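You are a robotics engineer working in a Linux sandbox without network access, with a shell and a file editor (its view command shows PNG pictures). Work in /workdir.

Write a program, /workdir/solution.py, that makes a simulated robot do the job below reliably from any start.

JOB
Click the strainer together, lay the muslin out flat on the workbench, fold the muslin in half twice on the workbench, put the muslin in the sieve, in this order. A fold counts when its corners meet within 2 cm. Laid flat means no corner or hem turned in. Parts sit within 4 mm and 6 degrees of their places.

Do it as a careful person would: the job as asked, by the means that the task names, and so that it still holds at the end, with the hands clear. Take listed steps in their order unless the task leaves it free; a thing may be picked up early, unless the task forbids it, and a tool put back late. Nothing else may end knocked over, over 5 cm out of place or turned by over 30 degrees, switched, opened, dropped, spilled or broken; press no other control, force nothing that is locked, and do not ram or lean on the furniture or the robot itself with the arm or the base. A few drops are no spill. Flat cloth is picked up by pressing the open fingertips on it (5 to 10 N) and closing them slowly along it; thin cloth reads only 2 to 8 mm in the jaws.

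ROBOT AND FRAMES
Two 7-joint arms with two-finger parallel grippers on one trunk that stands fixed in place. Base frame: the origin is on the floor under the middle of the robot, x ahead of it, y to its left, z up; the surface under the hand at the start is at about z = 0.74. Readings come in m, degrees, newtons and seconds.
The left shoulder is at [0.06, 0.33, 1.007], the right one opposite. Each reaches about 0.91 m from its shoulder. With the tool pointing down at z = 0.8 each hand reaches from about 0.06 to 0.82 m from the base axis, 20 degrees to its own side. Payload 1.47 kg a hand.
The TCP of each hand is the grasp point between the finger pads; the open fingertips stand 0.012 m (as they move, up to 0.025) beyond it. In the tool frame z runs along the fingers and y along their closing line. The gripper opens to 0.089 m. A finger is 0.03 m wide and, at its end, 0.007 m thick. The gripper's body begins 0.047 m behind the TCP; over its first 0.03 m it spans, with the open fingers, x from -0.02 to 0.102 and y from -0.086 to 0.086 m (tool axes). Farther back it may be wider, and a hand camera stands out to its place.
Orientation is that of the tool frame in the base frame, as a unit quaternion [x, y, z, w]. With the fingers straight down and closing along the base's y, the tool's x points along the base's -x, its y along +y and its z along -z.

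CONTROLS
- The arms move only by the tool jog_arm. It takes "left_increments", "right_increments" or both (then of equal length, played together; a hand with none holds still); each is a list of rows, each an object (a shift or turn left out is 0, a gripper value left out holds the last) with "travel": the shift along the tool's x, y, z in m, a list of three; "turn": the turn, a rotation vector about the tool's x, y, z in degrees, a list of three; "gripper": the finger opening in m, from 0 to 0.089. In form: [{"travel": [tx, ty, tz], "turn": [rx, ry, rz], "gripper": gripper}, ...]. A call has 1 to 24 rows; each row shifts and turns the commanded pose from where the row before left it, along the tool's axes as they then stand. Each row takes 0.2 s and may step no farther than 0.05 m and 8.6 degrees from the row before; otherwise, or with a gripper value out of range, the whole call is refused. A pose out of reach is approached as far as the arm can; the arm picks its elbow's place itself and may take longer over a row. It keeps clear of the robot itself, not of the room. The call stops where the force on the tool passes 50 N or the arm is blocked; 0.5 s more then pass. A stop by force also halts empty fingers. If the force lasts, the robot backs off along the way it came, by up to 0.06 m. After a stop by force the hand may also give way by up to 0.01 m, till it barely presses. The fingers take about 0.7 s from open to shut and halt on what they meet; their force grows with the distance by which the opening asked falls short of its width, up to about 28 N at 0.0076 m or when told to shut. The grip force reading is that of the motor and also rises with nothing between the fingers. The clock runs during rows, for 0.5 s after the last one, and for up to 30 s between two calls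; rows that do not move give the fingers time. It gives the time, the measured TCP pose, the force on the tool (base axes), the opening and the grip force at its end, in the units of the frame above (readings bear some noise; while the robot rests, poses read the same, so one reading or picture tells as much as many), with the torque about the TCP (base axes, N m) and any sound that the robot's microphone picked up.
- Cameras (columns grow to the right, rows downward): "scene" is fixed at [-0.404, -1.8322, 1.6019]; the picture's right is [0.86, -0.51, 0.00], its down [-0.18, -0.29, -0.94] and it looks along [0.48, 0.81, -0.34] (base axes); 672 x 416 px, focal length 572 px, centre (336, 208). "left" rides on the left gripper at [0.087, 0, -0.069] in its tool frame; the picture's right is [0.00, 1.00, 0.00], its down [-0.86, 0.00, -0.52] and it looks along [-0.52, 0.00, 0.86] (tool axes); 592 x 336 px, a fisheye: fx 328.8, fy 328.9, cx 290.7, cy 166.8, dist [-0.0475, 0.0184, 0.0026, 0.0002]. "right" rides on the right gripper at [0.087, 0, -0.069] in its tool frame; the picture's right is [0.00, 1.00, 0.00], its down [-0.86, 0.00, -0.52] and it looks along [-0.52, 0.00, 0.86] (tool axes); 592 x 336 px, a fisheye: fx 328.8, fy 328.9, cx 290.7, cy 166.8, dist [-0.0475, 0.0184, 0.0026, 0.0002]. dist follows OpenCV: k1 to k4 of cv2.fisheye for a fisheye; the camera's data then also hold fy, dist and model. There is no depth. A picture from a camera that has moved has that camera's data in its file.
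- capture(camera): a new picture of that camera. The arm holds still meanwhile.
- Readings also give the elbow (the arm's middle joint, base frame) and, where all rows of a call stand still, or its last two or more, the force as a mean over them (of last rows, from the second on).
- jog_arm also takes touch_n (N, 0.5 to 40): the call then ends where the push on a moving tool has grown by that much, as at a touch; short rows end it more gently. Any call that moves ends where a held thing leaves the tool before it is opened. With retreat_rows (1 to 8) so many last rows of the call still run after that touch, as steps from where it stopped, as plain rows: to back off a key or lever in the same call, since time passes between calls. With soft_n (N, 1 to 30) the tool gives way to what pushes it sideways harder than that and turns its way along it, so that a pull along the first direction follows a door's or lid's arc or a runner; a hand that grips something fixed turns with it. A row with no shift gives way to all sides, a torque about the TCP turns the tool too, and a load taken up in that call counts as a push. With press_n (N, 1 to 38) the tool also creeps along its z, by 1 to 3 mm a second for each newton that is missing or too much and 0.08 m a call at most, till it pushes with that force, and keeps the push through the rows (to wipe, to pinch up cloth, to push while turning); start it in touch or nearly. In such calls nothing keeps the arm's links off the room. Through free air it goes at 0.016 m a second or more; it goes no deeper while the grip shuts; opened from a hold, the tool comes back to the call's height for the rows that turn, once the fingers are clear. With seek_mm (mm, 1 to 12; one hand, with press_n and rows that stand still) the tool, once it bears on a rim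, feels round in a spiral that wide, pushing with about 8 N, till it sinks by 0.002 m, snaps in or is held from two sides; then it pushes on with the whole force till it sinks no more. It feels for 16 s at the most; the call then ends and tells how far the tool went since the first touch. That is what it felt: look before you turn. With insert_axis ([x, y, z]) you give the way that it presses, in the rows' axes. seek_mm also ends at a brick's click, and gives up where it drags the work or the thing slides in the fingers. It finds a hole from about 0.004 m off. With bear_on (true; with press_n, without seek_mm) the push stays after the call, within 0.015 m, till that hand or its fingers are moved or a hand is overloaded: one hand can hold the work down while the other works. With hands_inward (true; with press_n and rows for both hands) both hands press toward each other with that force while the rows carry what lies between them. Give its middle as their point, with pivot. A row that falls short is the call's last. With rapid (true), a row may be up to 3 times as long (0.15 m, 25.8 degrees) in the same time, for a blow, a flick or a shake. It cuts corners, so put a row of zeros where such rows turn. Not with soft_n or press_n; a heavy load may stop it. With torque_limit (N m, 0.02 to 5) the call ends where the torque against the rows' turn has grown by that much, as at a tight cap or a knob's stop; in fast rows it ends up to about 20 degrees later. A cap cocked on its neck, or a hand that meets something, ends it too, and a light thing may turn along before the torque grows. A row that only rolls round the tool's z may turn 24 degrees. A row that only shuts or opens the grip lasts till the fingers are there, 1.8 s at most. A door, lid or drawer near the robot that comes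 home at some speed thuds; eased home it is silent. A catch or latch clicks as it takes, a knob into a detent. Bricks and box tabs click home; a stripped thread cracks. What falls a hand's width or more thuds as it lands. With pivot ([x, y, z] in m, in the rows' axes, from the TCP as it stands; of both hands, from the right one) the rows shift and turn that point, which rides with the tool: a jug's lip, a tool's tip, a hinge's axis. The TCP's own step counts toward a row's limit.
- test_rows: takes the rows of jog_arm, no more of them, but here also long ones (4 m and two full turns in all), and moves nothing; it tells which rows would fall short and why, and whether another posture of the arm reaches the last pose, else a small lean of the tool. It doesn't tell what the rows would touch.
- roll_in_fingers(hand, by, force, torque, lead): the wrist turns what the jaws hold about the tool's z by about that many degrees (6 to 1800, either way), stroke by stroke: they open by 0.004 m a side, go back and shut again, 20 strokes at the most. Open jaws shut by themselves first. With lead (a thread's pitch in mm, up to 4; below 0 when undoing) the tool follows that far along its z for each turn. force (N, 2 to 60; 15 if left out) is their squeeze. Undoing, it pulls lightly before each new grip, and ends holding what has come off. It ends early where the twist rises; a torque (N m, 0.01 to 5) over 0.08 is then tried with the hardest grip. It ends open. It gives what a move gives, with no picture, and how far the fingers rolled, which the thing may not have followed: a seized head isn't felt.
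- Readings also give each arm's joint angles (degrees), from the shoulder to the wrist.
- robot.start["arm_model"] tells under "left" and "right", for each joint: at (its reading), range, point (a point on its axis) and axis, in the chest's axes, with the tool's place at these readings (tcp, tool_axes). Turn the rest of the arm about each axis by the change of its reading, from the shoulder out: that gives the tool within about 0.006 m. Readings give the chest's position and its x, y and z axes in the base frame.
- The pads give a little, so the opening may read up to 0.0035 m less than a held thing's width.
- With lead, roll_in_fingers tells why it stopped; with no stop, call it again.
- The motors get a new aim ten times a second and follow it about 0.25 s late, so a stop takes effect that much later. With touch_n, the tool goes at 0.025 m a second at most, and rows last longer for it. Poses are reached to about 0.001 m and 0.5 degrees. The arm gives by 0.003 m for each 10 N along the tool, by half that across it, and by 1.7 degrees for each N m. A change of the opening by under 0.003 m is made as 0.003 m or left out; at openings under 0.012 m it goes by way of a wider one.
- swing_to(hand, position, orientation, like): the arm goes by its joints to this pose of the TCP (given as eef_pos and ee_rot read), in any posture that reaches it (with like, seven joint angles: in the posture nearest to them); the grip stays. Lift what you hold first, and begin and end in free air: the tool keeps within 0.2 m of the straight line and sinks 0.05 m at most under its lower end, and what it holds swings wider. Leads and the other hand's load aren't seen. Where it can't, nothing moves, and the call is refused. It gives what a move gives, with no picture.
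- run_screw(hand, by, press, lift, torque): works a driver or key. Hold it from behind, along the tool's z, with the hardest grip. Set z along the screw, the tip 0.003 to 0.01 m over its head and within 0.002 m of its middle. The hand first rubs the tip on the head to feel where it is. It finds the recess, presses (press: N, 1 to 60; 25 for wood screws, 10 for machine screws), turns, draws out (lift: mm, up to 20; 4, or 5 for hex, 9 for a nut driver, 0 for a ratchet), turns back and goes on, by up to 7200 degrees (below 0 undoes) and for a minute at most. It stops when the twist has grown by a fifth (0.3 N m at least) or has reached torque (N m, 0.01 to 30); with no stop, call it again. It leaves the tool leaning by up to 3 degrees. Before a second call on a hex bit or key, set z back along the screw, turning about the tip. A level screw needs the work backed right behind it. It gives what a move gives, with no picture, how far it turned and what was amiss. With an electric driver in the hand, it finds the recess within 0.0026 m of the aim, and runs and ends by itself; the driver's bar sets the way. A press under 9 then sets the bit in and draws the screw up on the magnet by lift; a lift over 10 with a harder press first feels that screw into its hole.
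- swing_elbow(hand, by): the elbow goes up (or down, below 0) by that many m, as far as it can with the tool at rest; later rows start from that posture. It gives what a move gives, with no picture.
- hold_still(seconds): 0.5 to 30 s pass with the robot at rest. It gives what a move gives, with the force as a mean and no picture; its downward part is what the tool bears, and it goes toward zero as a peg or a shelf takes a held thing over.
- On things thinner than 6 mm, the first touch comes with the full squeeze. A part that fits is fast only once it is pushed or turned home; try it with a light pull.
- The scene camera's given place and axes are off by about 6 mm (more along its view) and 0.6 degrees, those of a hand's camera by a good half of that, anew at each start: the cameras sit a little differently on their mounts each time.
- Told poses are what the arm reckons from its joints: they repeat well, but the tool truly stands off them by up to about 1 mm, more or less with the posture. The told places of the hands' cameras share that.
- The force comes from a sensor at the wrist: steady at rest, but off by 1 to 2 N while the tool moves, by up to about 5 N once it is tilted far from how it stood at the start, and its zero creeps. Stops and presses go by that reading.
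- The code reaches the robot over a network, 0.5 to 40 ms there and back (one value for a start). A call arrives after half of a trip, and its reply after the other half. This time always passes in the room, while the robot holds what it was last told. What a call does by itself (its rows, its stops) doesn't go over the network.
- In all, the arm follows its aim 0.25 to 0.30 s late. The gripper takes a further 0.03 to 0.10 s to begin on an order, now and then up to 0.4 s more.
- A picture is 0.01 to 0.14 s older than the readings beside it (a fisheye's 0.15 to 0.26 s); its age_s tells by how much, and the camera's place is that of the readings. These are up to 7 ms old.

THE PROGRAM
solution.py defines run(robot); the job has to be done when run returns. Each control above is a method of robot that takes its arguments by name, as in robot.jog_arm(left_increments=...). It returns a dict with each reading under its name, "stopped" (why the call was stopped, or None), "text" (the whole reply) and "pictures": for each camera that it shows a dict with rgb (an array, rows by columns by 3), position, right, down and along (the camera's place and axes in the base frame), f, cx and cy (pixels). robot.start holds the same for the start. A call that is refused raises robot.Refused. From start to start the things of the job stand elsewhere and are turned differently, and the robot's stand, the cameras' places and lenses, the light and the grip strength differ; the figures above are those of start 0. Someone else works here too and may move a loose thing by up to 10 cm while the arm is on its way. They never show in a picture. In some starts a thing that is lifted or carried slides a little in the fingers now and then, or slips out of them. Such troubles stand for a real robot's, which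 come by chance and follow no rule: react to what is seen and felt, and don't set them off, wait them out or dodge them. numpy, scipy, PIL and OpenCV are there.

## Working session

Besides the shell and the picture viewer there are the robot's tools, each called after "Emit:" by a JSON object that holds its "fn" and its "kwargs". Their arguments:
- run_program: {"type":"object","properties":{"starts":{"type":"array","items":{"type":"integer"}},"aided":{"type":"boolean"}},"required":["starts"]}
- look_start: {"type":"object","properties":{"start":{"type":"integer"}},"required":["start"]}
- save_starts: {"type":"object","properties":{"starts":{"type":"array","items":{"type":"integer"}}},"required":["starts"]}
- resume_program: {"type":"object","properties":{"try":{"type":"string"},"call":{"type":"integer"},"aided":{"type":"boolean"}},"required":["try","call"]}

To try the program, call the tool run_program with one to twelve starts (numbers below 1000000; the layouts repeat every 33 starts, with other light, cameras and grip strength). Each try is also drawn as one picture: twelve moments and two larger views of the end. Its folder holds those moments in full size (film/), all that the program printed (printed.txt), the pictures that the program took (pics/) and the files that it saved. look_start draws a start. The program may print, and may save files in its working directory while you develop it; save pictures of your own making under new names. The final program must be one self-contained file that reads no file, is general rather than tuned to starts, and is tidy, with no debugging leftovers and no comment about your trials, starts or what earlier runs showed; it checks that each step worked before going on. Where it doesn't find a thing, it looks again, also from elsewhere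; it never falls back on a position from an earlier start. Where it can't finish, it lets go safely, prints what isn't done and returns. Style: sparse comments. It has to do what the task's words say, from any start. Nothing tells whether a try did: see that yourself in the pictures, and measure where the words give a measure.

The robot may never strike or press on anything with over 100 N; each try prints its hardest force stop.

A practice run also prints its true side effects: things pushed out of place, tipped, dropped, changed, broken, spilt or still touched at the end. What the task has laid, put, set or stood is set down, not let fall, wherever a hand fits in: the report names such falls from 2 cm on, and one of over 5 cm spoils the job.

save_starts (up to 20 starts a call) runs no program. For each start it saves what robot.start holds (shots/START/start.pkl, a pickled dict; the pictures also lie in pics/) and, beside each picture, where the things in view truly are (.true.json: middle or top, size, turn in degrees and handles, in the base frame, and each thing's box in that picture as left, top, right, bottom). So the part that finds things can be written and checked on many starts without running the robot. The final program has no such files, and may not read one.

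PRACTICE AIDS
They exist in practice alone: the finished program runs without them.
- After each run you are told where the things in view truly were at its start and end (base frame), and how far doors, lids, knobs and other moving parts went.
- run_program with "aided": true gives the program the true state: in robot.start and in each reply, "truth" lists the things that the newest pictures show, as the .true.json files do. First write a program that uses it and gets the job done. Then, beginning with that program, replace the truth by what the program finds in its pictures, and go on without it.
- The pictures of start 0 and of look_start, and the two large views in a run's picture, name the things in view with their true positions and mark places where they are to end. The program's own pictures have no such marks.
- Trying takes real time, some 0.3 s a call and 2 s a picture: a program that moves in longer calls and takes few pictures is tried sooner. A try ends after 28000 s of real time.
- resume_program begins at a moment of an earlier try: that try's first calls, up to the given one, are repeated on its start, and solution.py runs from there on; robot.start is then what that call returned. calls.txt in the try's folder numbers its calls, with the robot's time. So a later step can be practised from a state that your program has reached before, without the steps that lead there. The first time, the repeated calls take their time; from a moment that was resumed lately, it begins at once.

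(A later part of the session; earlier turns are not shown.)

```bash
cd /workdir; cat src/a_base.py src/b_view.py src/d_arm.py
```

```text
"""Clicks the strainer together, lays the muslin flat, folds it twice and puts it in the sieve."""
from collections import namedtuple
from contextlib import suppress
from functools import cache, cached_property

import cv2
import numpy as np
from scipy import ndimage
from scipy.spatial.transform import Rotation

HANDS = ('left', 'right')
BENCH = 0.74
BOARD = BENCH + 0.009
OPEN = 0.089
UP = np.array([0.0, 0.0, 1.0])
DOWN = np.diag([-1.0, 1.0, -1.0])
WRIST = 0.247
CAMERA = np.array([0.087, 0.0, -0.069])


class Failed(Exception):
    """A step did not work."""


class Short(Failed):
    """An arm did not get where it was sent."""


# ---------------------------------------------------------------- geometry

def norm(v):
    return np.linalg.norm(v, axis=-1)


def unit(v):
    v = np.asarray(v, float)
    return v / np.maximum(norm(v), 1e-12)[..., None]


def xyz(p, z):
    p = np.asarray(p, float)[..., :2]
    return np.concatenate([p, np.broadcast_to(z, p.shape[:-1])[..., None]], -1)


def heading(v):
    return np.degrees(np.arctan2(v[1], v[0]))


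def toward(degrees):
    return np.array([np.cos(np.radians(degrees)), np.sin(np.radians(degrees)), 0.0])


def wrap(degrees, period=360):
    return (degrees + period / 2) % period - period / 2


def turn(vector):
    return cv2.Rodrigues(np.radians(np.asarray(vector, float)))[0]


def turn_of(R):
    return Rotation.from_matrix(R).as_rotvec(degrees=True)


def spin(degrees):
    return turn(UP * degrees)


def swing(a, b):
    """Rotation vector of the shortest turn from direction a to direction b."""
    axis = np.cross(a, b)
    return unit(axis) * np.degrees(np.arctan2(norm(axis), np.dot(a, b)))


def ori(yaw, pitch=0.0, roll=0.0):
    return spin(yaw) @ DOWN @ turn([0, pitch, 0]) @ turn([roll, 0, 0])


def tip(opening):
    """How far the fingertips stand beyond the TCP."""
    return np.sqrt(0.055 ** 2 - (0.0355 - (OPEN - opening) / 2) ** 2) - 0.030


def lattice(*axes):
    return np.stack(np.meshgrid(*axes, indexing='ij'), -1).reshape(-1, len(axes)).astype(float)


def cylinder(radius, *heights):
    return np.array([toward(a) * radius + UP * z for z in heights for a in range(0, 360, 15)])


def slab(half, *heights):
    return lattice([-half, half], [-half, half], heights)


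class Kind:
    """A sort of part: convex pieces about its z axis, its colour, and the tilts it can rest at."""

    def __init__(self, name, colour, pieces, rests=(0,)):
        self.name, self.colour, self.pieces, self.rests = name, colour, pieces, rests
        self.points = np.concatenate(pieces)
        self.length = self.points[:, 2].max()


BASIN = Kind('basin', 'blue', [slab(0.110, 0, 0.036)])
TRAY = Kind('tray', 'green', [slab(0.112, 0.014, 0.048)])
LEG = Kind('leg', 'white', [cylinder(0.008, 0, 0.022), cylinder(0.011, 0.022, 0.070), cylinder(0.0055, 0.070, 0.082)],
           (0, 90))
PLUG = Kind('plug', 'red', [cylinder(0.008, 0, 0.010), cylinder(0.015, 0.010, 0.015), cylinder(0.0075, 0.015, 0.034)],
            (0, 52, 113))
PLANK = Kind('board', 'tan', [lattice([-0.1825, 0.1825], [-0.125, 0.125], [0.008, 0.009])])
HAND = Kind('hand', None, [lattice([-0.02, 0.02], [-0.06, 0.06], [-0.05, 0.03]), cylinder(0.075, -0.12, -0.32),
                           lattice([-0.03, 0.125], [-0.095, 0.095], [-0.04, -0.13])])
RINGS = np.array([[-0.157, -0.097, 0], [-0.157, 0, 0], [-0.157, 0.097, 0], [-0.109, -0.051, 0], [-0.109, 0.051, 0]])
SOCKETS = np.r_[[[0, 0, 0.006]], slab(0.082, 0.006)]
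TRAY_SEAT = 0.076
MESH = 0.018
SIDE = 0.33


class Body:
    def __init__(self, kind, p, R, match=0.0):
        self.kind, self.p, self.R, self.match = kind, np.asarray(p, float), R, match

    def place(self, points):
        return np.asarray(points) @ self.R.T + self.p

    def moved(self, shift=(0, 0, 0), vector=(0, 0, 0)):
        T = turn(vector)
        return Body(self.kind, self.centre + shift + T @ (self.p - self.centre), T @ self.R, self.match)

    @property
    def centre(self):
        return self.p + self.axis * self.kind.length / 2

    @property
    def axis(self):
        return self.R[:, 2]

    @property
    def tilt(self):
        return np.degrees(np.arccos(np.clip(self.axis[2], -1, 1)))

    @property
    def yaw(self):
        return heading(self.R[:, 0])


# ---------------------------------------------------------------- seeing

def ramp(x, low, high):
    return np.clip((x - low) / (high - low), 0, 1).astype(np.float32)


def sample(image, uv, outside=0.0):
    flat = np.reshape(uv, (-1, 2))
    values = ndimage.map_coordinates(image, [flat[:, 1], flat[:, 0]], order=1, cval=outside)
    return values.reshape(np.shape(uv)[:-1])


def fill_hull(image, points, value):
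    hull = cv2.convexHull(np.round(np.clip(points, -4000, 4000) * 16).astype(np.int32))
    cv2.fillConvexPoly(image, hull, value, shift=4)


class Camera:
    """What has been learnt about a hand camera: its offset on the mount and how it renders the wood."""

    def __init__(self):
        self.offset = np.zeros(6)
        self.wood = None


class View:
    """A fisheye picture with its camera and the hand that took it."""

    def __init__(self, picture, camera, tcp, tool, opening):
        self.rgb = np.asarray(picture['rgb'], np.float32)
        self.camera, self.tcp, self.tool, self.opening = camera, tcp, tool, opening
        self.told = np.array(picture['position'], float), np.array([picture[k] for k in ('right', 'down', 'along')]).T
        self.f = np.array([picture['f'], picture['fy']])
        self.c = np.array([picture['cx'], picture['cy']])
        self.lens = np.r_[np.array(picture['dist'])[::-1], 1]
        if camera.wood is None:
            camera.wood = self.wood_tint()

    def pose(self):
        p, R = self.told
        return p + R @ self.camera.offset[:3], R @ turn(self.camera.offset[3:])

    def project(self, points):
        p, R = self.pose()
        q = (np.asarray(points, float) - p) @ R
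        r = np.maximum(norm(q[..., :2]), 1e-9)
        angle = np.minimum(np.arctan2(r, q[..., 2]), 1.6)
        return q[..., :2] * (angle * np.polyval(self.lens, angle ** 2) / r)[..., None] * self.f + self.c

    @cached_property
    def clear(self):
        """1 where the fingers do not hide the scene."""
        mask = np.zeros(self.rgb.shape[:2], np.float32)
        mask[2:-2, 2:-2] = 1
        inner, end = self.opening / 2 - 0.004, tip(self.opening)
        for side in (-1, 1):
            finger = np.r_[lattice([-0.017, 0.017], [side * inner, side * (inner + 0.015)], [end + 0.004]),
                           lattice([-0.019, 0.019], [side * inner, side * (inner + 0.030)], [end - 0.060])]
            fill_hull(mask, self.project(finger @ self.tool.T + self.tcp), 0)
        return mask

    @cached_property
    def tint(self):
        """Blue against red, and green against both."""
        r, g, b = np.moveaxis(np.log(cv2.GaussianBlur(self.rgb, (0, 0), 0.7) + 6), 2, 0)
        return b - r, g - (r + b) / 2

    def wood_tint(self):
        pale, green = self.tint
        warm = (pale < -0.55) & (green > 0) & (green < 0.2) & (self.rgb[..., 0] > np.median(self.rgb[..., 0]))
        return np.median(pale[warm]), np.median(green[warm])

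    @cached_property
    def pale(self):
        return self.tint[0] - self.camera.wood[0]

    @cached_property
    def greenish(self):
        return self.tint[1] - self.camera.wood[1]

    @cached_property
    def blue(self):
        return ramp(self.pale, 0.5, 1.3) * ramp(self.rgb[..., 2], 4, 14)

    @cached_property
    def green(self):
        return ramp(self.greenish + self.pale / 2, 0.15, 0.65) * ramp(self.greenish, 0.0, 0.12)

    @cached_property
    def red(self):
        return ramp(-self.greenish - self.pale / 2, 0.10, 0.60)

    @cached_property
    def light(self):
        return cv2.GaussianBlur(self.rgb[..., 2], (0, 0), 0.7) / np.float32(np.percentile(self.rgb[..., 0], 75))

    @cached_property
    def white(self):
        return ramp(self.pale, 0, 0.9) * ramp(self.light, 0.1, 0.4) * ramp(-self.pale, -1.6, -1.1)

    @cached_property
    def plastic(self):
        return ramp(self.pale, 0.35, 0.70) * ramp(self.light, 0.3, 0.6) * ramp(-self.pale, -1.45, -1.15)

    @cached_property
    def tan(self):
        return ramp(self.pale, -0.1, 0.5)

    @cached_property
    def cloth(self):
        return ramp(self.pale + 2 * self.greenish, 0.15, 0.50)

    @cached_property
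    def tone(self):
        return np.log(self.rgb[..., 1] + 6)

    @cached_property
    def detail(self):
        """The blue channel without its soft shadows."""
        level = np.log(cv2.GaussianBlur(self.rgb[..., 2], (0, 0), 0.8) + 10) + self.pale / 2
        return level - cv2.GaussianBlur(level, (0, 0), 3)

    def visible(self, blockers=()):
        mask = self.clear.copy()
        for body in blockers:
            for piece in body.kind.pieces:
                points = body.place(piece)
                fill_hull(mask, self.project(((points[:, None] + points[::1 + len(points) // 9]) / 2).reshape(-1, 3)), 0)
        return cv2.erode(mask, np.ones((5, 5))) if blockers else mask

    def outline(self, body):
        """Points on the body's silhouette, in its own frame, and their outward normals in the picture."""
        eye, axes = self.pose()
        facing = turn(swing(axes[:, 2], unit(body.centre - eye))) @ axes

        def flat(points):
            q = (body.place(points) - eye) @ facing
            return q[:, :2] / np.maximum(q[:, 2:], 0.01) * self.f[0]

        rings = [p[cv2.convexHull(flat(p).astype(np.float32), returnPoints=False)[:, 0]] for p in body.kind.pieces]
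        hulls = [flat(ring) for ring in rings]
        points, tangents = [], []
        for ring, hull in zip(rings, hulls):
            ends = np.cumsum(norm(np.roll(hull, -1, 0) - hull))
            at = np.interp(np.arange(0.5, ends[-1], max(2.0, ends[-1] / 160)), np.r_[0, ends], np.arange(len(ends) + 1))
            along = (np.roll(ring, -1, 0) - ring)[at.astype(int)]
            on = ring[at.astype(int)] + along * (at % 1)[:, None]
            keep = np.ones(len(on), bool)
            for other in hulls:
                if other is not hull:
                    out = unit(np.roll(other, -1, 0) - other)[:, ::-1] * [1, -1]
                    keep &= ((flat(on)[:, None] - other) * out).sum(2).max(1) > 1.0
            points.append(on[keep])
            tangents.append(unit(along[keep]))
        points, tangents = np.concatenate(points), np.concatenate(tangents)
        along = self.project(body.place(points + tangents * 1e-4)) - self.project(body.place(points))
        return points, unit(along)[:, ::-1] * [1, -1]


def find_edges(view, colour, visible, uv, normals, reach):
    """Along each normal: how far off the colour ends, how clearly, and whether that is in sight."""
    steps = np.arange(-reach - 4, reach + 4.1, 0.5)
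    line = uv[:, None] + normals[:, None] * steps[:, None]

    def slope(image, width):
        return ndimage.gaussian_filter1d(sample(image, line), width, axis=1, order=1, mode='nearest')

    fall = np.maximum(-slope(getattr(view, colour), 3.0) * 9, 0)
    sharp = norm(np.stack([slope(view.rgb[..., k], 1.3) for k in range(3)], -1)) * np.minimum(fall, 0.5)
    best = (sharp * np.exp(-0.5 * (steps / reach) ** 2))[:, 7:-7].argmax(1) + 7
    rows = np.arange(len(uv))
    a, b, c = (sharp[rows, best + k] for k in (-1, 0, 1))
    offset = steps[best] + 0.5 * np.clip((c - a) / np.maximum(4 * b - 2 * a - 2 * c, 1e-6), -1, 1)
    near = np.abs(steps - offset[:, None] / 2) < np.abs(offset[:, None]) / 2 + 3
    return offset, fall[rows, best], (sample(visible, line) > 0.99).all(1, where=near)


def fit(body, views, freedom='xyzuvw', reaches=(10, 5, 2.5, 2), blockers=(), calibrate=False):
    """Moves the body (x, y, z: shifts; u, v, w: turns) till its silhouette lies on the edges in all views."""
    scale = np.array([0.001, 0.001, 0.001, 1, 1, 1])
    free = ['xyzuvw'.index(k) for k in freedom] + list(range(6, 13 if calibrate else 7))
    stiffness = np.array([0.05] * 6 + [4, 0.5, 0.5, 0.5, 5, 5, 5])[free]
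    masks = [view.visible(blockers) for view in views]
    camera = views[0].camera
    for reach in reaches:
        pairs, weights, seen = [], [], 0
        for view, mask in zip(views, masks):
            points, normals = view.outline(body)
            uv = view.project(body.place(points))
            offset, strength, shown = find_edges(view, body.kind.colour, mask, uv, normals, reach)
            good = shown & (strength > 0.08)
            seen += shown.sum()
            pairs.append((view, points[good], normals[good], (uv + normals * offset[:, None])[good]))
            weights.extend(np.minimum(strength[good] / 0.4, 1))
        if len(weights) < 12:
            return Body(body.kind, body.p, body.R)

        def misfit(x):
            camera.offset = x[7:] * scale
            moved = body.moved(x[:3] * 0.001, x[3:6])
            return np.concatenate([((v.project(moved.place(p)) - e) * n).sum(1) for v, p, n, e in pairs]) + x[6]

        x = np.r_[np.zeros(7), camera.offset / scale]
        errors = misfit(x)
        J = np.array([misfit(x + np.eye(13)[k] * 0.01) - errors for k in free]).T / 0.01
        for _ in range(6):
            w = weights / np.hypot(1, errors / (reach / 3))
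            x[free] -= np.linalg.lstsq(np.r_[J * w[:, None], np.diag(stiffness)],
                                       np.r_[errors * w, x[free] * stiffness], rcond=None)[0]
            errors = misfit(x)
        body = body.moved(x[:3] * 0.001, x[3:6])
        body.match = (np.abs(errors) < 1.2).sum() / seen
    return body


# ---------------------------------------------------------------- moving

Pose = namedtuple('Pose', 'p R opening', defaults=(None,))


def raised(pose, by):
    return pose._replace(p=pose.p + UP * by)


def lean_and_yaw(R):
    lean = swing(-UP, R[:, 2])
    return lean, heading(-(turn(-lean) @ R)[:, 0])


def look_pose(target, distance, yaw, lean=0.0):
    """The hand pose whose camera sees the target along a ray that leans so far from the vertical."""
    R = ori(yaw, 25 - lean)
    return Pose(np.asarray(target) - R @ (turn([0, -25, 0]) @ UP * distance + CAMERA), R, OPEN)


class Rig:
    """The robot's controls and its latest readings."""

    def __init__(self, robot):
        self.robot, self.read = robot, dict(robot.start)
        self.snapped = False
        self.arms = self.left, self.right = [Arm(self, name, robot.start['arm_model'][name]) for name in HANDS]

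    def call(self, control, **arguments):
        try:
            reply = getattr(self.robot, control)(**arguments)
        except self.robot.Refused as refusal:
            raise Failed(f'{control} was refused: {refusal}')
        self.read.update(reply)
        self.snapped |= 'snap' in str(reply.get('heard'))
        return reply

    def play(self, paths, **options):
        """Runs one row per pose; tells whether a touch ended it."""
        rows = {arm.name + '_increments': arm.rows(path) for arm, path in paths.items()}
        for i in range(0, len(next(iter(paths.values()))), 24):
            reply = self.call('jog_arm', **{key: value[i:i + 24] for key, value in rows.items()}, **options)
            stopped = reply['stopped']
            if stopped and options and 'left the tool' not in stopped:
                return True
            if stopped:
                raise Failed(stopped)
            for arm, path in paths.items():
                if 'out of reach' in reply['text'] and norm(arm.p - path[:i + 24][-1].p) > 0.008:
                    raise Short(f'the {arm.name} hand fell short')
        return False

    def go(self, ways, step=0.04, **options):
        """Moves each arm through its list of poses, all in step."""
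        paths = {arm: [arm.pose] for arm in ways}
        for goals in zip(*ways.values()):
            legs = [(path, path[-1], goal, turn_of(goal.R @ path[-1].R.T)) for path, goal in zip(paths.values(), goals)]
            count = 1 + int(max(max(norm(b.p - a.p) / step, norm(vector) / 8) for _, a, b, vector in legs))
            for path, a, b, vector in legs:
                path += [Pose(a.p + (b.p - a.p) * t, turn(vector * t) @ a.R, b.opening) for t in np.arange(1, count + 1) / count]
        return self.play({arm: path[1:] for arm, path in paths.items()}, **options)

    def glide(self, goals, step=0.045):
        """Moves the arms together, each wrist turning the way that its range allows."""
        count = max(len(arm.between(arm.pose, goal, step)) for arm, goal in goals.items()) - 1
        self.play({arm: arm.between(arm.pose, goal, step, count)[1:] for arm, goal in goals.items()})


class Arm:
    def __init__(self, rig, name, model):
        self.rig, self.name, self.camera = rig, name, Camera()
        chest, origin = np.array(rig.read['chest axes']), np.array(rig.read['chest position'])
        self.zero, self.limits = np.array(model['at']), np.array(model['range'])
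        self.pivots, self.axes = model['point'] @ chest + origin, unit(model['axis'] @ chest)
        self.home = Pose(model['tcp'] @ chest + origin, (model['tool_axes'] @ chest).T)
        self.shoulder = self.pivots[0]
        self.rest = Pose(np.array([0.42, self.shoulder[1], BENCH + 0.33]), ori(180))

    p = property(lambda self: np.array(self.rig.read[self.name + '_eef_pos'], float))
    R = property(lambda self: Rotation.from_quat(self.rig.read[self.name + '_ee_rot']).as_matrix())
    pose = property(lambda self: Pose(self.p, self.R))
    opening = property(lambda self: self.rig.read[self.name + '_opening'])
    force = property(lambda self: np.array(self.rig.read[self.name + '_contact_force'], float))
    joints = property(lambda self: np.array(self.rig.read[self.name + '_joint angles'], float))
    holding = property(lambda self: 0.0008 < self.opening < 0.086 and self.rig.read[self.name + '_grip_force'] > 8)

    def hand(self):
        return Body(HAND, self.p, self.R)

    def forward(self, joints):
        R, t, pivots, axes = np.eye(3), np.zeros(3), [], []
        for pivot, axis, angle in zip(self.pivots, self.axes, joints - self.zero):
            pivots.append(R @ pivot + t)
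            axes.append(R @ axis)
            R = R @ turn(axis * angle)
            t = pivots[-1] - R @ pivot
        return R @ self.home.p + t, R @ self.home.R, np.array(pivots), np.array(axes)

    def posture(self, pose, spare=1.0):
        """Joint angles, elbow up, that reach the pose with room to spare, or None."""
        wrist = pose.p - pose.R[:, 2] * WRIST - self.shoulder
        if norm(wrist[:2]) < 0.11 * spare or norm((pose.p - self.shoulder)[:2]) < 0.205 or norm(wrist) > 0.73 - 0.01 * spare:
            return None
        q = np.array([heading(wrist) * np.sign(self.axes[0][2]), 10, 0, 115, 0, 55, 0.0])
        _, R, _, axes = self.forward(q)
        q[6] = wrap(lean_and_yaw(pose.R)[1] - lean_and_yaw(R)[1]) * np.sign(axes[6][2])
        ease = np.array([1, 1, 0.15, 1, 1, 1, 1])
        for _ in range(40):
            p, R, pivots, axes = self.forward(q)
            error = np.r_[pose.p - p, 0.2 * np.radians(turn_of(pose.R @ R.T))]
            if norm(error) < 5e-4:
                room = np.minimum(q - self.limits[:, 0], self.limits[:, 1] - q)
                return q if (room > np.array([10, 10, 10, 4, 10, 10, 10]) * spare).all() else None
            J = np.c_[np.cross(axes, p - pivots), 0.2 * axes].T * ease
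            change = np.degrees(ease * (J.T @ np.linalg.solve(J @ J.T + 2e-4 * np.eye(6), error)))
            q = q + change * min(1, 20 / np.abs(change).max())
        return None

    def reaches(self, *poses):
        return all(self.posture(pose) is not None for pose in poses)

    def leaned(self, point, R, beyond=0.0, room=0.0):
        """The pose with `point` so far beyond the TCP, leaning no more than the reach needs."""
        sideways = np.cross(unit(xyz(point - self.shoulder, 0)), UP)
        for lean in (0, 8, -8, 16, -16, 24, 32, 40, 48):
            tool = turn(sideways * lean) @ R
            pose = Pose(point - tool[:, 2] * beyond, tool)
            if self.reaches(pose, raised(pose, room)):
                return pose
        raise Failed(f'{np.round(point, 2)} is out of reach')

    def outward(self, point):
        """The yaw in the middle of the wrist's range over this point."""
        return heading(point[:2] - self.shoulder[:2]) + 180

    def yaw_at(self, joints):
        """The tool's yaw, counted on through the wrist's range without wrapping."""
        _, R, _, axes = self.forward(joints * [1, 1, 1, 1, 1, 1, 0])
        rough = lean_and_yaw(R)[1] % 360 + joints[6] * np.sign(axes[6][2])
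        return rough + wrap(lean_and_yaw(self.forward(joints)[1])[1] - rough)

    def between(self, start, goal, step, least=1):
        """Poses along the straight line that keep the wrist within its range."""
        postures = [self.joints if norm(start.p - self.p) < 0.1 else self.posture(start, 0), self.posture(goal, 0)]
        if any(q is None for q in postures):
            raise Failed(f'{np.round(goal.p, 2)} is out of reach')
        a, b = (np.r_[pose.p, lean_and_yaw(pose.R)[0], self.yaw_at(q)] for pose, q in zip((start, goal), postures))
        count = 1 + int(max(norm(b[:3] - a[:3]) / step, norm(b[3:] - a[3:]) / 7.5, least - 1))
        return [Pose(x[:3], turn(x[3:6]) @ ori(x[6]), goal.opening) for x in np.linspace(a, b, count, False)] + [goal]

    def rows(self, path):
        rows = []
        for a, b in zip([self.pose] + path, path):
            rows.append({'travel': (a.R.T @ (b.p - a.p)).tolist(), 'turn': turn_of(a.R.T @ b.R).tolist()})
            if b.opening is not None:
                rows[-1]['gripper'] = float(np.clip(b.opening, 0, OPEN))
        return rows

    def move(self, *poses, **options):
        return self.rig.go({self: poses}, **options)

    def grip(self, opening):
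        self.rig.call('jog_arm', **{self.name + '_increments': [{'gripper': float(opening)}]})

    def swing_to(self, pose):
        posture = self.posture(pose)
        self.rig.call('swing_to', hand=self.name, position=pose.p.tolist(),
                      orientation=Rotation.from_matrix(pose.R).as_quat().tolist(),
                      **({} if posture is None else {'like': posture.tolist()}))

    def unwind(self):
        """Brings the arm, high up, into its plain elbow-up posture."""
        for share, height in (0, 0.15), (0.2, 0.26), (0.2, 0.26):
            if self.p[2] < BENCH + height - 0.04:
                with suppress(Short):
                    self.move(Pose(xyz(self.p + (self.rest.p - self.p) * share, BENCH + height), self.R))
        self.swing_to(self.rest)

    def loosen(self):
        if abs(self.joints[0]) > 110:
            self.unwind()

    def within_reach(self, pose):
        """The pose, drawn in as far as the arm needs."""
        inward = xyz(self.rest.p, min(pose.p[2], self.rest.p[2])) - pose.p
        return next(filter(self.reaches, (pose._replace(p=pose.p + inward * t) for t in np.linspace(0, 1, 16))), pose)

    def travel(self, goal, over=BENCH + 0.19):
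        """Goes up to a safe height, across, and down to the goal."""
        for last in (False, True):
            start, end = (raised(pose, max(0, over - pose.p[2])) for pose in (self.pose, goal))
            try:
                if start.p[2] > self.p[2] + 0.09:
                    self.move(start)
                return self.move(start, *self.between(start, self.within_reach(end), 0.045)[1:], goal, step=0.048)
            except Short:
                if last:
                    raise
                self.unwind()

    def press(self, force, rows=6, **options):
        """Pushes straight down."""
        self.rig.play({self: [self.pose] * rows}, press_n=force, insert_axis=(-self.R[2]).tolist(), **options)

    def look(self, pose=None):
        if pose:
            self.travel(self.within_reach(pose))
        self.rig.call('hold_still', seconds=0.5)
        return self.picture()

    def picture(self):
        picture = self.rig.call('capture', camera=self.name)['pictures'][self.name]
        return View(picture, self.camera, self.p, self.R, self.opening)

    def look_round(self, point, height, rolls):
        """Pictures from above a point with the wrist rolled between them, so that the camera's offsets cancel."""
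        rolls = sorted(rolls, reverse=self.yaw_at(self.joints) > self.outward(point))
        for lean in (0, 8, 16, 24, 32, 40):
            tilt = turn(np.cross(unit(xyz(point - self.shoulder, 0)), UP) * lean)
            poses = [Pose(point + tilt @ UP * height, tilt @ ori(self.outward(point) + roll), OPEN) for roll in rolls]
            poses = [pose._replace(p=np.maximum(pose.p, [0.31, -1, 0])) for pose in poses]
            if self.reaches(*poses, raised(poses[0], max(0, BENCH + 0.19 - poses[0].p[2]))):
                break
        views = [self.look(poses[0])]
        for change in np.diff(rolls):
            count = int(abs(change) / 23) + 1
            self.rig.call('jog_arm', **{self.name + '_increments': [{'turn': [0, 0, float(-change / count)]}] * count})
            views.append(self.look())
        return views
```

```bash
cd /workdir; cat src/c_find.py src/e_bench.py
```

```text
CELL = 0.002
CORNER = np.array([0.10, -0.80])
GRID = np.moveaxis(np.mgrid[:460, :860], 0, -1) * CELL + CORNER


def cell_of(points):
    """Column and row of places on the bench in the maps."""
    return ((np.asarray(points)[..., :2] - CORNER) / CELL)[..., ::-1]


def disc(radius):
    n = 2 * round(radius / CELL) + 1
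    return cv2.getStructuringElement(cv2.MORPH_ELLIPSE, (n, n))


def top_views(views, colour, z, blockers=(), flattest=0.5):
    """Each view's colour as a map of the plane at height z; nan where it is not seen."""
    maps = []
    points = xyz(GRID[::4, ::4] + 1.5 * CELL, z)
    for view in views:
        uv = np.dstack([view.project(points), unit(view.pose()[0] - points)[..., 2]]).astype(np.float32)
        u, v, steep = cv2.split(cv2.resize(uv, GRID.shape[1::-1]))
        shown = (cv2.remap(view.visible(blockers), u, v, cv2.INTER_LINEAR) > 0.99) & (steep > flattest)
        maps.append(np.where(shown, cv2.remap(getattr(view, colour), u, v, cv2.INTER_LINEAR), np.nan))
    return np.array(maps, np.float32)


def agreed(maps, least=1, unseen=0.0):
    """The lowest value among the views, so that glare and things at other heights drop out."""
    return np.where(np.isfinite(maps).sum(0) >= least, np.fmin.reduce(maps), np.float32(unseen))


def depth_in(mask):
    return cv2.distanceTransform(np.uint8(mask), cv2.DIST_L2, 5) * CELL


def patches(mask, radius):
    """The parts of the mask that have room for a disc of this radius, parted at their necks."""
    mask = ndimage.binary_fill_holes(cv2.morphologyEx(np.uint8(mask), cv2.MORPH_CLOSE, disc(0.004)))
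    cores, count = ndimage.label(depth_in(mask) > radius)
    distance, nearest = ndimage.distance_transform_edt(cores == 0, CELL, return_indices=True)
    owner = cores[tuple(nearest)] * mask * (distance < radius + 0.08)
    return [ndimage.binary_propagation(cores == i, mask=owner == i) for i in range(1, count + 1)]


def peaks(score, floor, apart, most):
    score, found = score.copy(), []
    while len(found) < most and score.max() > floor:
        found.append(GRID[np.unravel_index(score.argmax(), score.shape)])
        score[norm(GRID - found[-1]) < apart] = floor
    return found


def match_pattern(maps, pattern, yaws):
    """Score, yaw and place at which the maps best show the pattern's (high, low) pairs of regions."""
    count = np.isfinite(maps[:, ::2, ::2]).sum(0)
    seen, known = np.float32(np.nansum(maps[:, ::2, ::2], 0) / np.maximum(count, 1)), np.float32(count > 0)
    offsets = xyz(np.moveaxis(np.mgrid[-62:63, -62:63], 0, -1) * 2 * CELL, 0)
    tries = []
    for yaw in yaws:
        score = 0
        for pair in pattern(offsets @ spin(yaw)):
            high, low, n_high, n_low = (cv2.filter2D(image, -1, region / region.sum(), borderType=cv2.BORDER_CONSTANT)
                                        for image in (seen, known) for region in pair)
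            score = score + high * n_low - low * n_high
        tries.append((score.max(), yaw, GRID[::2, ::2][np.unravel_index(score.argmax(), score.shape)]))
    return max(tries)


def find_square(kind, views, foot, freedom, blockers=()):
    """The basin or the tray, standing at about the given height."""
    def pattern(q):
        out = np.abs(q).max(-1)
        return [(np.abs(out - 0.106) < 0.008, np.abs(out - 0.126) < 0.008)]

    maps = top_views(views, kind.colour, foot + kind.length - 0.004, blockers)
    score, yaw, xy = match_pattern(maps, pattern, range(-45, 45, 5))
    body = fit(Body(kind, xyz(xy, foot), spin(yaw)), views, freedom, (14, 8, 4, 2.5, 2), blockers)
    return body if score > 0.12 and body.match > 0.2 else None


def follow(basin, before, after, blockers):
    """Where the basin has gone between two pictures from one place, going by the look of its rim."""
    side = lattice(np.arange(0.101, 0.116, 0.0015), np.arange(-0.11, 0.11, 0.005), [BASIN.length])
    rim = np.concatenate([side @ spin(a) for a in range(0, 360, 90)])
    wanted = sample(before.detail, before.project(basin.place(rim)))
    visible = after.visible(blockers)

    def rated(body):
        uv = after.project(body.place(rim))
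        shown = sample(visible, uv) > 0.99
        likeness = unit(wanted[shown]) @ unit(sample(after.detail, uv[shown]))
        return Body(BASIN, body.p, body.R, likeness * min(1, shown.mean() / 0.3))

    def climb(body):
        for step in (0.002, 0.002, 0.001, 0.001, 0.0005, 0.0003):
            moves = lattice(*[[-step, 0, step]] * 3)
            body = max((rated(body.moved(xyz(m, 0), UP * m[2] * 500)) for m in moves), key=lambda b: b.match)
        return body

    starts = [basin]
    if rough := find_square(BASIN, [after], BENCH, 'xyw', blockers):
        rough = Body(BASIN, rough.p, spin(basin.yaw + wrap(rough.yaw - basin.yaw, 90)))
        shifts = lattice(np.arange(-4, 5, 2), np.arange(-24, 25, 2), [0]) / 1000
        starts.append(max((rated(rough.moved(rough.R @ shift)) for shift in shifts), key=lambda b: b.match))
    best = max(map(climb, starts), key=lambda b: b.match)
    return best if best.match > 0.45 else None


def find_board(views, blockers):
    def pattern(q):
        out = (np.abs(q) - PLANK.points[-1])[..., :2].max(-1)
        ring = norm(q[:, :, None] - RINGS).min(-1)
        return [(np.abs(out + 0.008) < 0.007, np.abs(out - 0.008) < 0.007), ((ring > 0.019) & (ring < 0.026), ring < 0.017)]

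    score, yaw, xy = match_pattern(top_views(views, 'tan', BOARD + 0.003, blockers), pattern, range(-60, 61, 3))
    return fit(Body(PLANK, xyz(xy, BENCH), spin(yaw)), views, 'xyw', (5, 2.5), blockers) if score > 0.15 else None


def find_rim(views, axis, within, span, blockers):
    """Where the bench ends along x (axis 0) or y (axis 1): the straight edge that all views put in one place."""
    steps = 0
    for colour in ('tone', 'pale'):
        maps = np.moveaxis(top_views(views, colour, BENCH, blockers), 1 + axis, 1)
        across = CORNER[1 - axis] + CELL * np.arange(maps.shape[2])
        maps = maps[:, :, (across > span[0]) & (across < span[1])]
        steps = steps + np.abs(ndimage.gaussian_filter(maps, (0, 1, 6), (0, 1, 0), truncate=2.5))
    seen = np.isfinite(steps).sum(0) > 1
    score = np.sqrt(np.minimum(agreed(steps, 2), 0.2)).sum(1) / (seen.sum(1) + 10)
    along = CORNER[axis] + CELL * np.arange(len(score))
    i = np.where((along > within[0]) & (along < within[1]), score, 0).argmax()
    a, b, c = score[i - 1:i + 2] ** 2
    if b < 0.01:
        raise Failed('the edge of the workbench is not seen')
    log('rim', np.round(score[i], 2), np.round(np.where((along > within[0]) & (along < within[1]) & (abs(along - along[i]) > 0.008), score, 0).max(), 2))  #D
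    return along[i] + CELL * np.clip((c - a) / max(4 * b - 2 * a - 2 * c, 1e-9), -1, 1)


def coverage(body, views, blockers):
    """How well the body's colour fills its silhouette and stops there."""
    scores = []
    for view in views:
        inside = np.zeros(view.rgb.shape[:2], np.uint8)
        for piece in body.kind.pieces:
            fill_hull(inside, view.project(body.place(piece)), 1)
        shown = view.visible(blockers) > 0
        if (shown & (inside > 0)).sum() > max(60, 0.7 * inside.sum()):
            colour = view.plastic if body.kind is LEG else view.red
            width = 2 * round(0.008 * view.f[0] / norm(view.pose()[0] - body.centre)) + 3
            around = cv2.dilate(inside, np.ones((width, width))) > cv2.dilate(inside, np.ones((3, 3)))
            scores.append(colour[shown & (inside > 0)].mean() - colour[shown & around].sum() / inside.sum())
    return np.mean(scores) if scores else 0.0


def resting(kind, xy, tilt, direction, support):
    R = turn(np.cross(UP, toward(direction)) * tilt)
    return Body(kind, xyz(xy[:2] - R[:2, 2] * kind.length / 2, support - (kind.points @ R[2]).min()), R)


def best_fit(guesses, views, blockers):
    """The guess that fits best when slid about on its support; its match then includes the coverage."""
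    bodies = [fit(guess, views, 'xyw' if guess.tilt > 1 else 'xy', (8, 4, 2), blockers) for guess in guesses]
    for body in bodies:
        body.match += coverage(body, views, blockers)
    return max(bodies, key=lambda body: body.match)


def find_parts(kind, views, blockers, floor):
    """All loose legs or plugs that the views show, the surest first."""
    found = []
    for z in (BENCH + 0.078, BENCH + 0.018) if kind is LEG else (BENCH + 0.018,):
        seen = agreed(top_views(views, 'plastic' if kind is LEG else 'red', z, blockers), 2)
        smooth = cv2.GaussianBlur(seen, (0, 0), 2.5)
        labels = ndimage.label(smooth > 0.1)[0]
        score = (smooth - 1.5 * cv2.GaussianBlur(seen, (0, 0), 14)) * (cv2.dilate(floor, disc(0.02)) < BENCH + 0.04)
        for xy in peaks(score, 0.12, 0.03, 8):
            blob = GRID[labels == sample(labels, np.round(cell_of(xy)))]
            if np.ptp(blob, axis=0).max() > 0.2 or any(norm(xyz(xy, z) - other.centre) < 0.025 for other in found):
                continue
            if kind is PLUG:
                attitudes = [(tilt, a) for tilt in kind.rests for a in range(0, 360 if tilt else 1, 60)]
            elif z > BENCH + 0.05:
                attitudes = [(0, 0)]
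            else:
                xy = blob.mean(0)
                along = heading(np.linalg.svd(blob - xy, full_matrices=False)[2][0])
                attitudes = [(90, along), (90, along + 180)]
            support = min(sample(floor, cell_of(xy)), BOARD)
            body = best_fit([resting(kind, xy, *attitude, support) for attitude in attitudes], views, blockers)
            if body.match > (0.55 if body.tilt < 1 else 0.85):
                found.append(body)
    found.sort(key=lambda body: -body.match)
    return [a for i, a in enumerate(found) if all(norm(a.centre - b.centre) > 0.02 for b in found[:i])]


def refit_part(part, views, blockers, supports):
    """The part as close views show it, or None if it is no longer there."""
    kind, xy, along = part.kind, part.centre, heading(part.axis)
    if kind is PLUG:
        attitudes = [(tilt, along + a) for tilt in kind.rests for a in range(0, 360 if tilt else 1, 45)]
    else:
        attitudes = [(0, 0)] if part.tilt < 30 else [(90, along), (90, along + 180)]
    best = best_fit([resting(kind, xy, *a, z) for a in attitudes for z in supports], views, blockers)
    best = best_fit([best], views, blockers)
    free = fit(best, views, 'xyzuvw' if best.tilt > 1 else 'xyz', (8, 4, 2), blockers)
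    free.match += coverage(free, views, blockers)
    log('refit', best.centre, round(best.tilt), round(best.match, 2), 'free', free.centre, round(free.tilt), round(free.match, 2))  #D
    best = free if free.match > best.match + 0.25 else best
    return best if best.match > 0.55 else None


# ---------------------------------------------------------------- the workbench

MARGINS = (0.0, 0.004, 0.010, 0.020)
HAND_BODY = np.concatenate([lattice(np.linspace(-0.02, 0.102, 9), np.linspace(-0.086, 0.086, 12), [-0.044, -0.08]),
                            lattice([0.115], [-0.03, 0, 0.03], [-0.06, -0.10]),
                            cylinder(0.05, -0.10, -0.12, -0.14, -0.16), cylinder(0.065, -0.19, -0.22, -0.25, -0.29)])


@cache
def hand_points(opening):
    """Points on the hand, in the tool frame, as it closes from this opening on a part."""
    fingers = [lattice([-0.015, 0, 0.015], side * (opening / 2 + np.array([0, thickness])), [z])
               for side in (-1, 1) for z, thickness in ((tip(max(opening - 0.016, 0)), 0.007), (0.0, 0.013), (-0.025, 0.024))]
    return np.concatenate(fingers + [HAND_BODY])


class Bench:
    """What lies where."""

    def __init__(self, rig):
        self.rig = rig
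        self.floor = np.full(GRID.shape[:2], BENCH, np.float32)
        self.heap = np.zeros(GRID.shape[:2], bool)
        self.basin = self.tray = self.board = self.home = self.front = self.side = None
        self.parts, self.filled, self.maps, self.searches = [], set(), [], 0

    @property
    def seated(self):
        return [Body(LEG if i else PLUG, self.basin.place(SOCKETS[i]), np.eye(3)) for i in self.filled]

    def find_basin(self, arm, near):
        """Locates the basin from close above, and calibrates the hand's camera on it."""
        for shift in (0, 0.2, -0.15):
            far = arm.look(look_pose(xyz(near[:2] + [0, shift], BENCH), 0.46, 180, -6))
            basin = find_square(BASIN, [far], BENCH, 'xyw')
            if basin:
                views = arm.look_round(basin.p, 0.22, (-120, 0, 120))
                close = find_square(BASIN, views, BENCH, 'xyw')
                if close and norm(close.p - basin.p) < 0.015:
                    self.basin = fit(close, views + [far], 'xyw', (12, 6, 3, 2), calibrate=True)
                    check(self.basin, arm.camera.offset * [1000, 1000, 1000, 1, 1, 1])  #D
                    return views + [far]
        raise Failed('the basin is not found')

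    def survey(self, shift=0.0):
        """Pictures of the left half of the bench."""
        spots = [((0.42, 0.14), 265, 5), ((0.60, 0.26), 265, 0), ((0.42, 0.44), 270, 0), ((0.58, 0.58), 270, -5),
                 ((0.62, 0.38), 180, -22), ((0.38, 0.36), 180, 5), ((0.48, 0.44), 95, 15)]
        return [self.rig.left.look(look_pose((x, y + shift, BENCH), 0.46, yaw, lean)) for (x, y), yaw, lean in spots]

    def explore(self):
        right = self.find_basin(self.rig.right, np.array([0.46, -0.27]))
        right.append(self.rig.right.look(look_pose((0.66, -0.27, BENCH), 0.42, 180, -28)))
        self.home = self.basin
        for shift in (0, 0.1, -0.1):
            left = self.survey(shift)
            self.tray = find_square(TRAY, left, BOARD, 'xyzw')
            if self.tray:
                self.tray = fit(self.tray, left, calibrate=True)
                self.board = find_board(left, [self.tray, self.basin])
                if self.board:
                    break
        else:
            raise Failed('the tray on its board is not found')
        self.map_floor(left, right)
        self.take_stock(left)

    def map_floor(self, left, right):
        """The heights of all that stays put: bench, board, rings, and whatever else stands about."""
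        blockers = [self.basin, self.tray]
        x, y, _ = self.basin.p
        self.front = find_rim(left + right, 0, (0.195, x - 0.06), (y, y + 0.9), blockers + [self.board])
        self.side = find_rim(right, 1, (y - 0.35, y - 0.06), (self.front, self.front + 0.6), blockers)
        check(self.tray), log('front', self.front, 'side', self.side, 'board', self.board.p, self.board.yaw)  #D

        blockers.append(self.board)
        pale = agreed(top_views(left + right, 'cloth', BENCH, blockers, 0.35)) > 0.5
        printed = np.fmax.reduce(top_views(left + right, 'blue', BENCH, blockers, 0.35)) > 0.8
        for patch in patches(pale & (GRID > [self.front + 0.1, self.side - 0.03]).all(-1), 0.03):
            log('patch', GRID[patch].mean(0), patch.sum() * CELL ** 2, printed[patch].mean())  #D
            if printed[patch].mean() > 0.03:
                self.floor += np.minimum(patch * 0.045 + depth_in(patch) * 2.5, 0.28)
            else:
                self.heap |= patch
        self.floor[(GRID[..., 0] < self.front) | (GRID[..., 1] < self.side)] = BENCH - 0.001
        self.floor[GRID[..., 0] < 0.175] = BENCH + 0.045
        fill_hull(self.floor, cell_of(self.board.place(PLANK.points)), BOARD)
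        for ring in self.board.place(RINGS):
            fill_hull(self.floor, cell_of(ring + cylinder(0.017, 0)), BENCH + 0.023)

    def take_stock(self, views):
        blockers = [self.tray] + self.seated
        self.parts = []
        for kind, count in ((PLUG, 1), (LEG, 4)):
            count -= sum(part.kind is kind for part in self.seated)
            self.parts += find_parts(kind, views, blockers, self.floor + self.heap * np.float32(0.06))[:count] if count else []
        [check(part) for part in self.parts]  #D

    def supports(self, part):
        """The heights that the part may be resting on."""
        inside = np.abs((part.centre - self.basin.p) @ self.basin.R)[:2].max() < 0.11
        return (BENCH + 0.005,) if inside else (BENCH, BOARD)

    def map_obstacles(self, but=None):
        heights = self.floor.copy()
        if but is not self.basin:
            heights += self.heap * 0.06
            for piece in [BASIN.points, slab(0.104, 0.004)] + [s + cylinder(0.013, 0.021) for s in SOCKETS[1:]]:
                fill_hull(heights, cell_of(self.basin.place(piece)), BENCH + piece[:, 2].max())
        for body in [self.tray] + self.parts + (self.seated if but is not self.basin else []):
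            for piece in body.kind.pieces if body is not but else ():
                layer = np.zeros_like(heights)
                fill_hull(layer, cell_of(body.place(piece)), body.place(piece)[:, 2].max())
                heights = np.maximum(heights, layer)
        self.maps = np.array([cv2.dilate(heights, disc(margin)) for margin in MARGINS])

    def overlap(self, points):
        """For each margin: how far the points would have to rise to be clear of everything."""
        column, row = np.clip(np.round(cell_of(points)).astype(int), 0, np.array(GRID.shape[1::-1]) - 1).T
        return (self.maps[:, row, column] - points[:, 2]).max(1)

    def free_spots(self, near, half):
        spots = lattice(np.arange(self.front + 0.09, 0.66, 0.035), np.arange(-0.1, 0.75, 0.035), [BENCH + 0.002])
        around = lattice(*[np.linspace(-half, half, 7)] * 2, [0])
        return sorted((p for p in spots if self.overlap(around + p)[-1] < 0), key=lambda p: norm(p - near))

    def tightness(self, pose):
        """A cost for how near the hand comes to other things; infinite if it meets them."""
        return (0, 8, 30, 150, np.inf)[(self.overlap(hand_points(pose.opening) @ pose.R.T + pose.p) > 0).sum()]
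```

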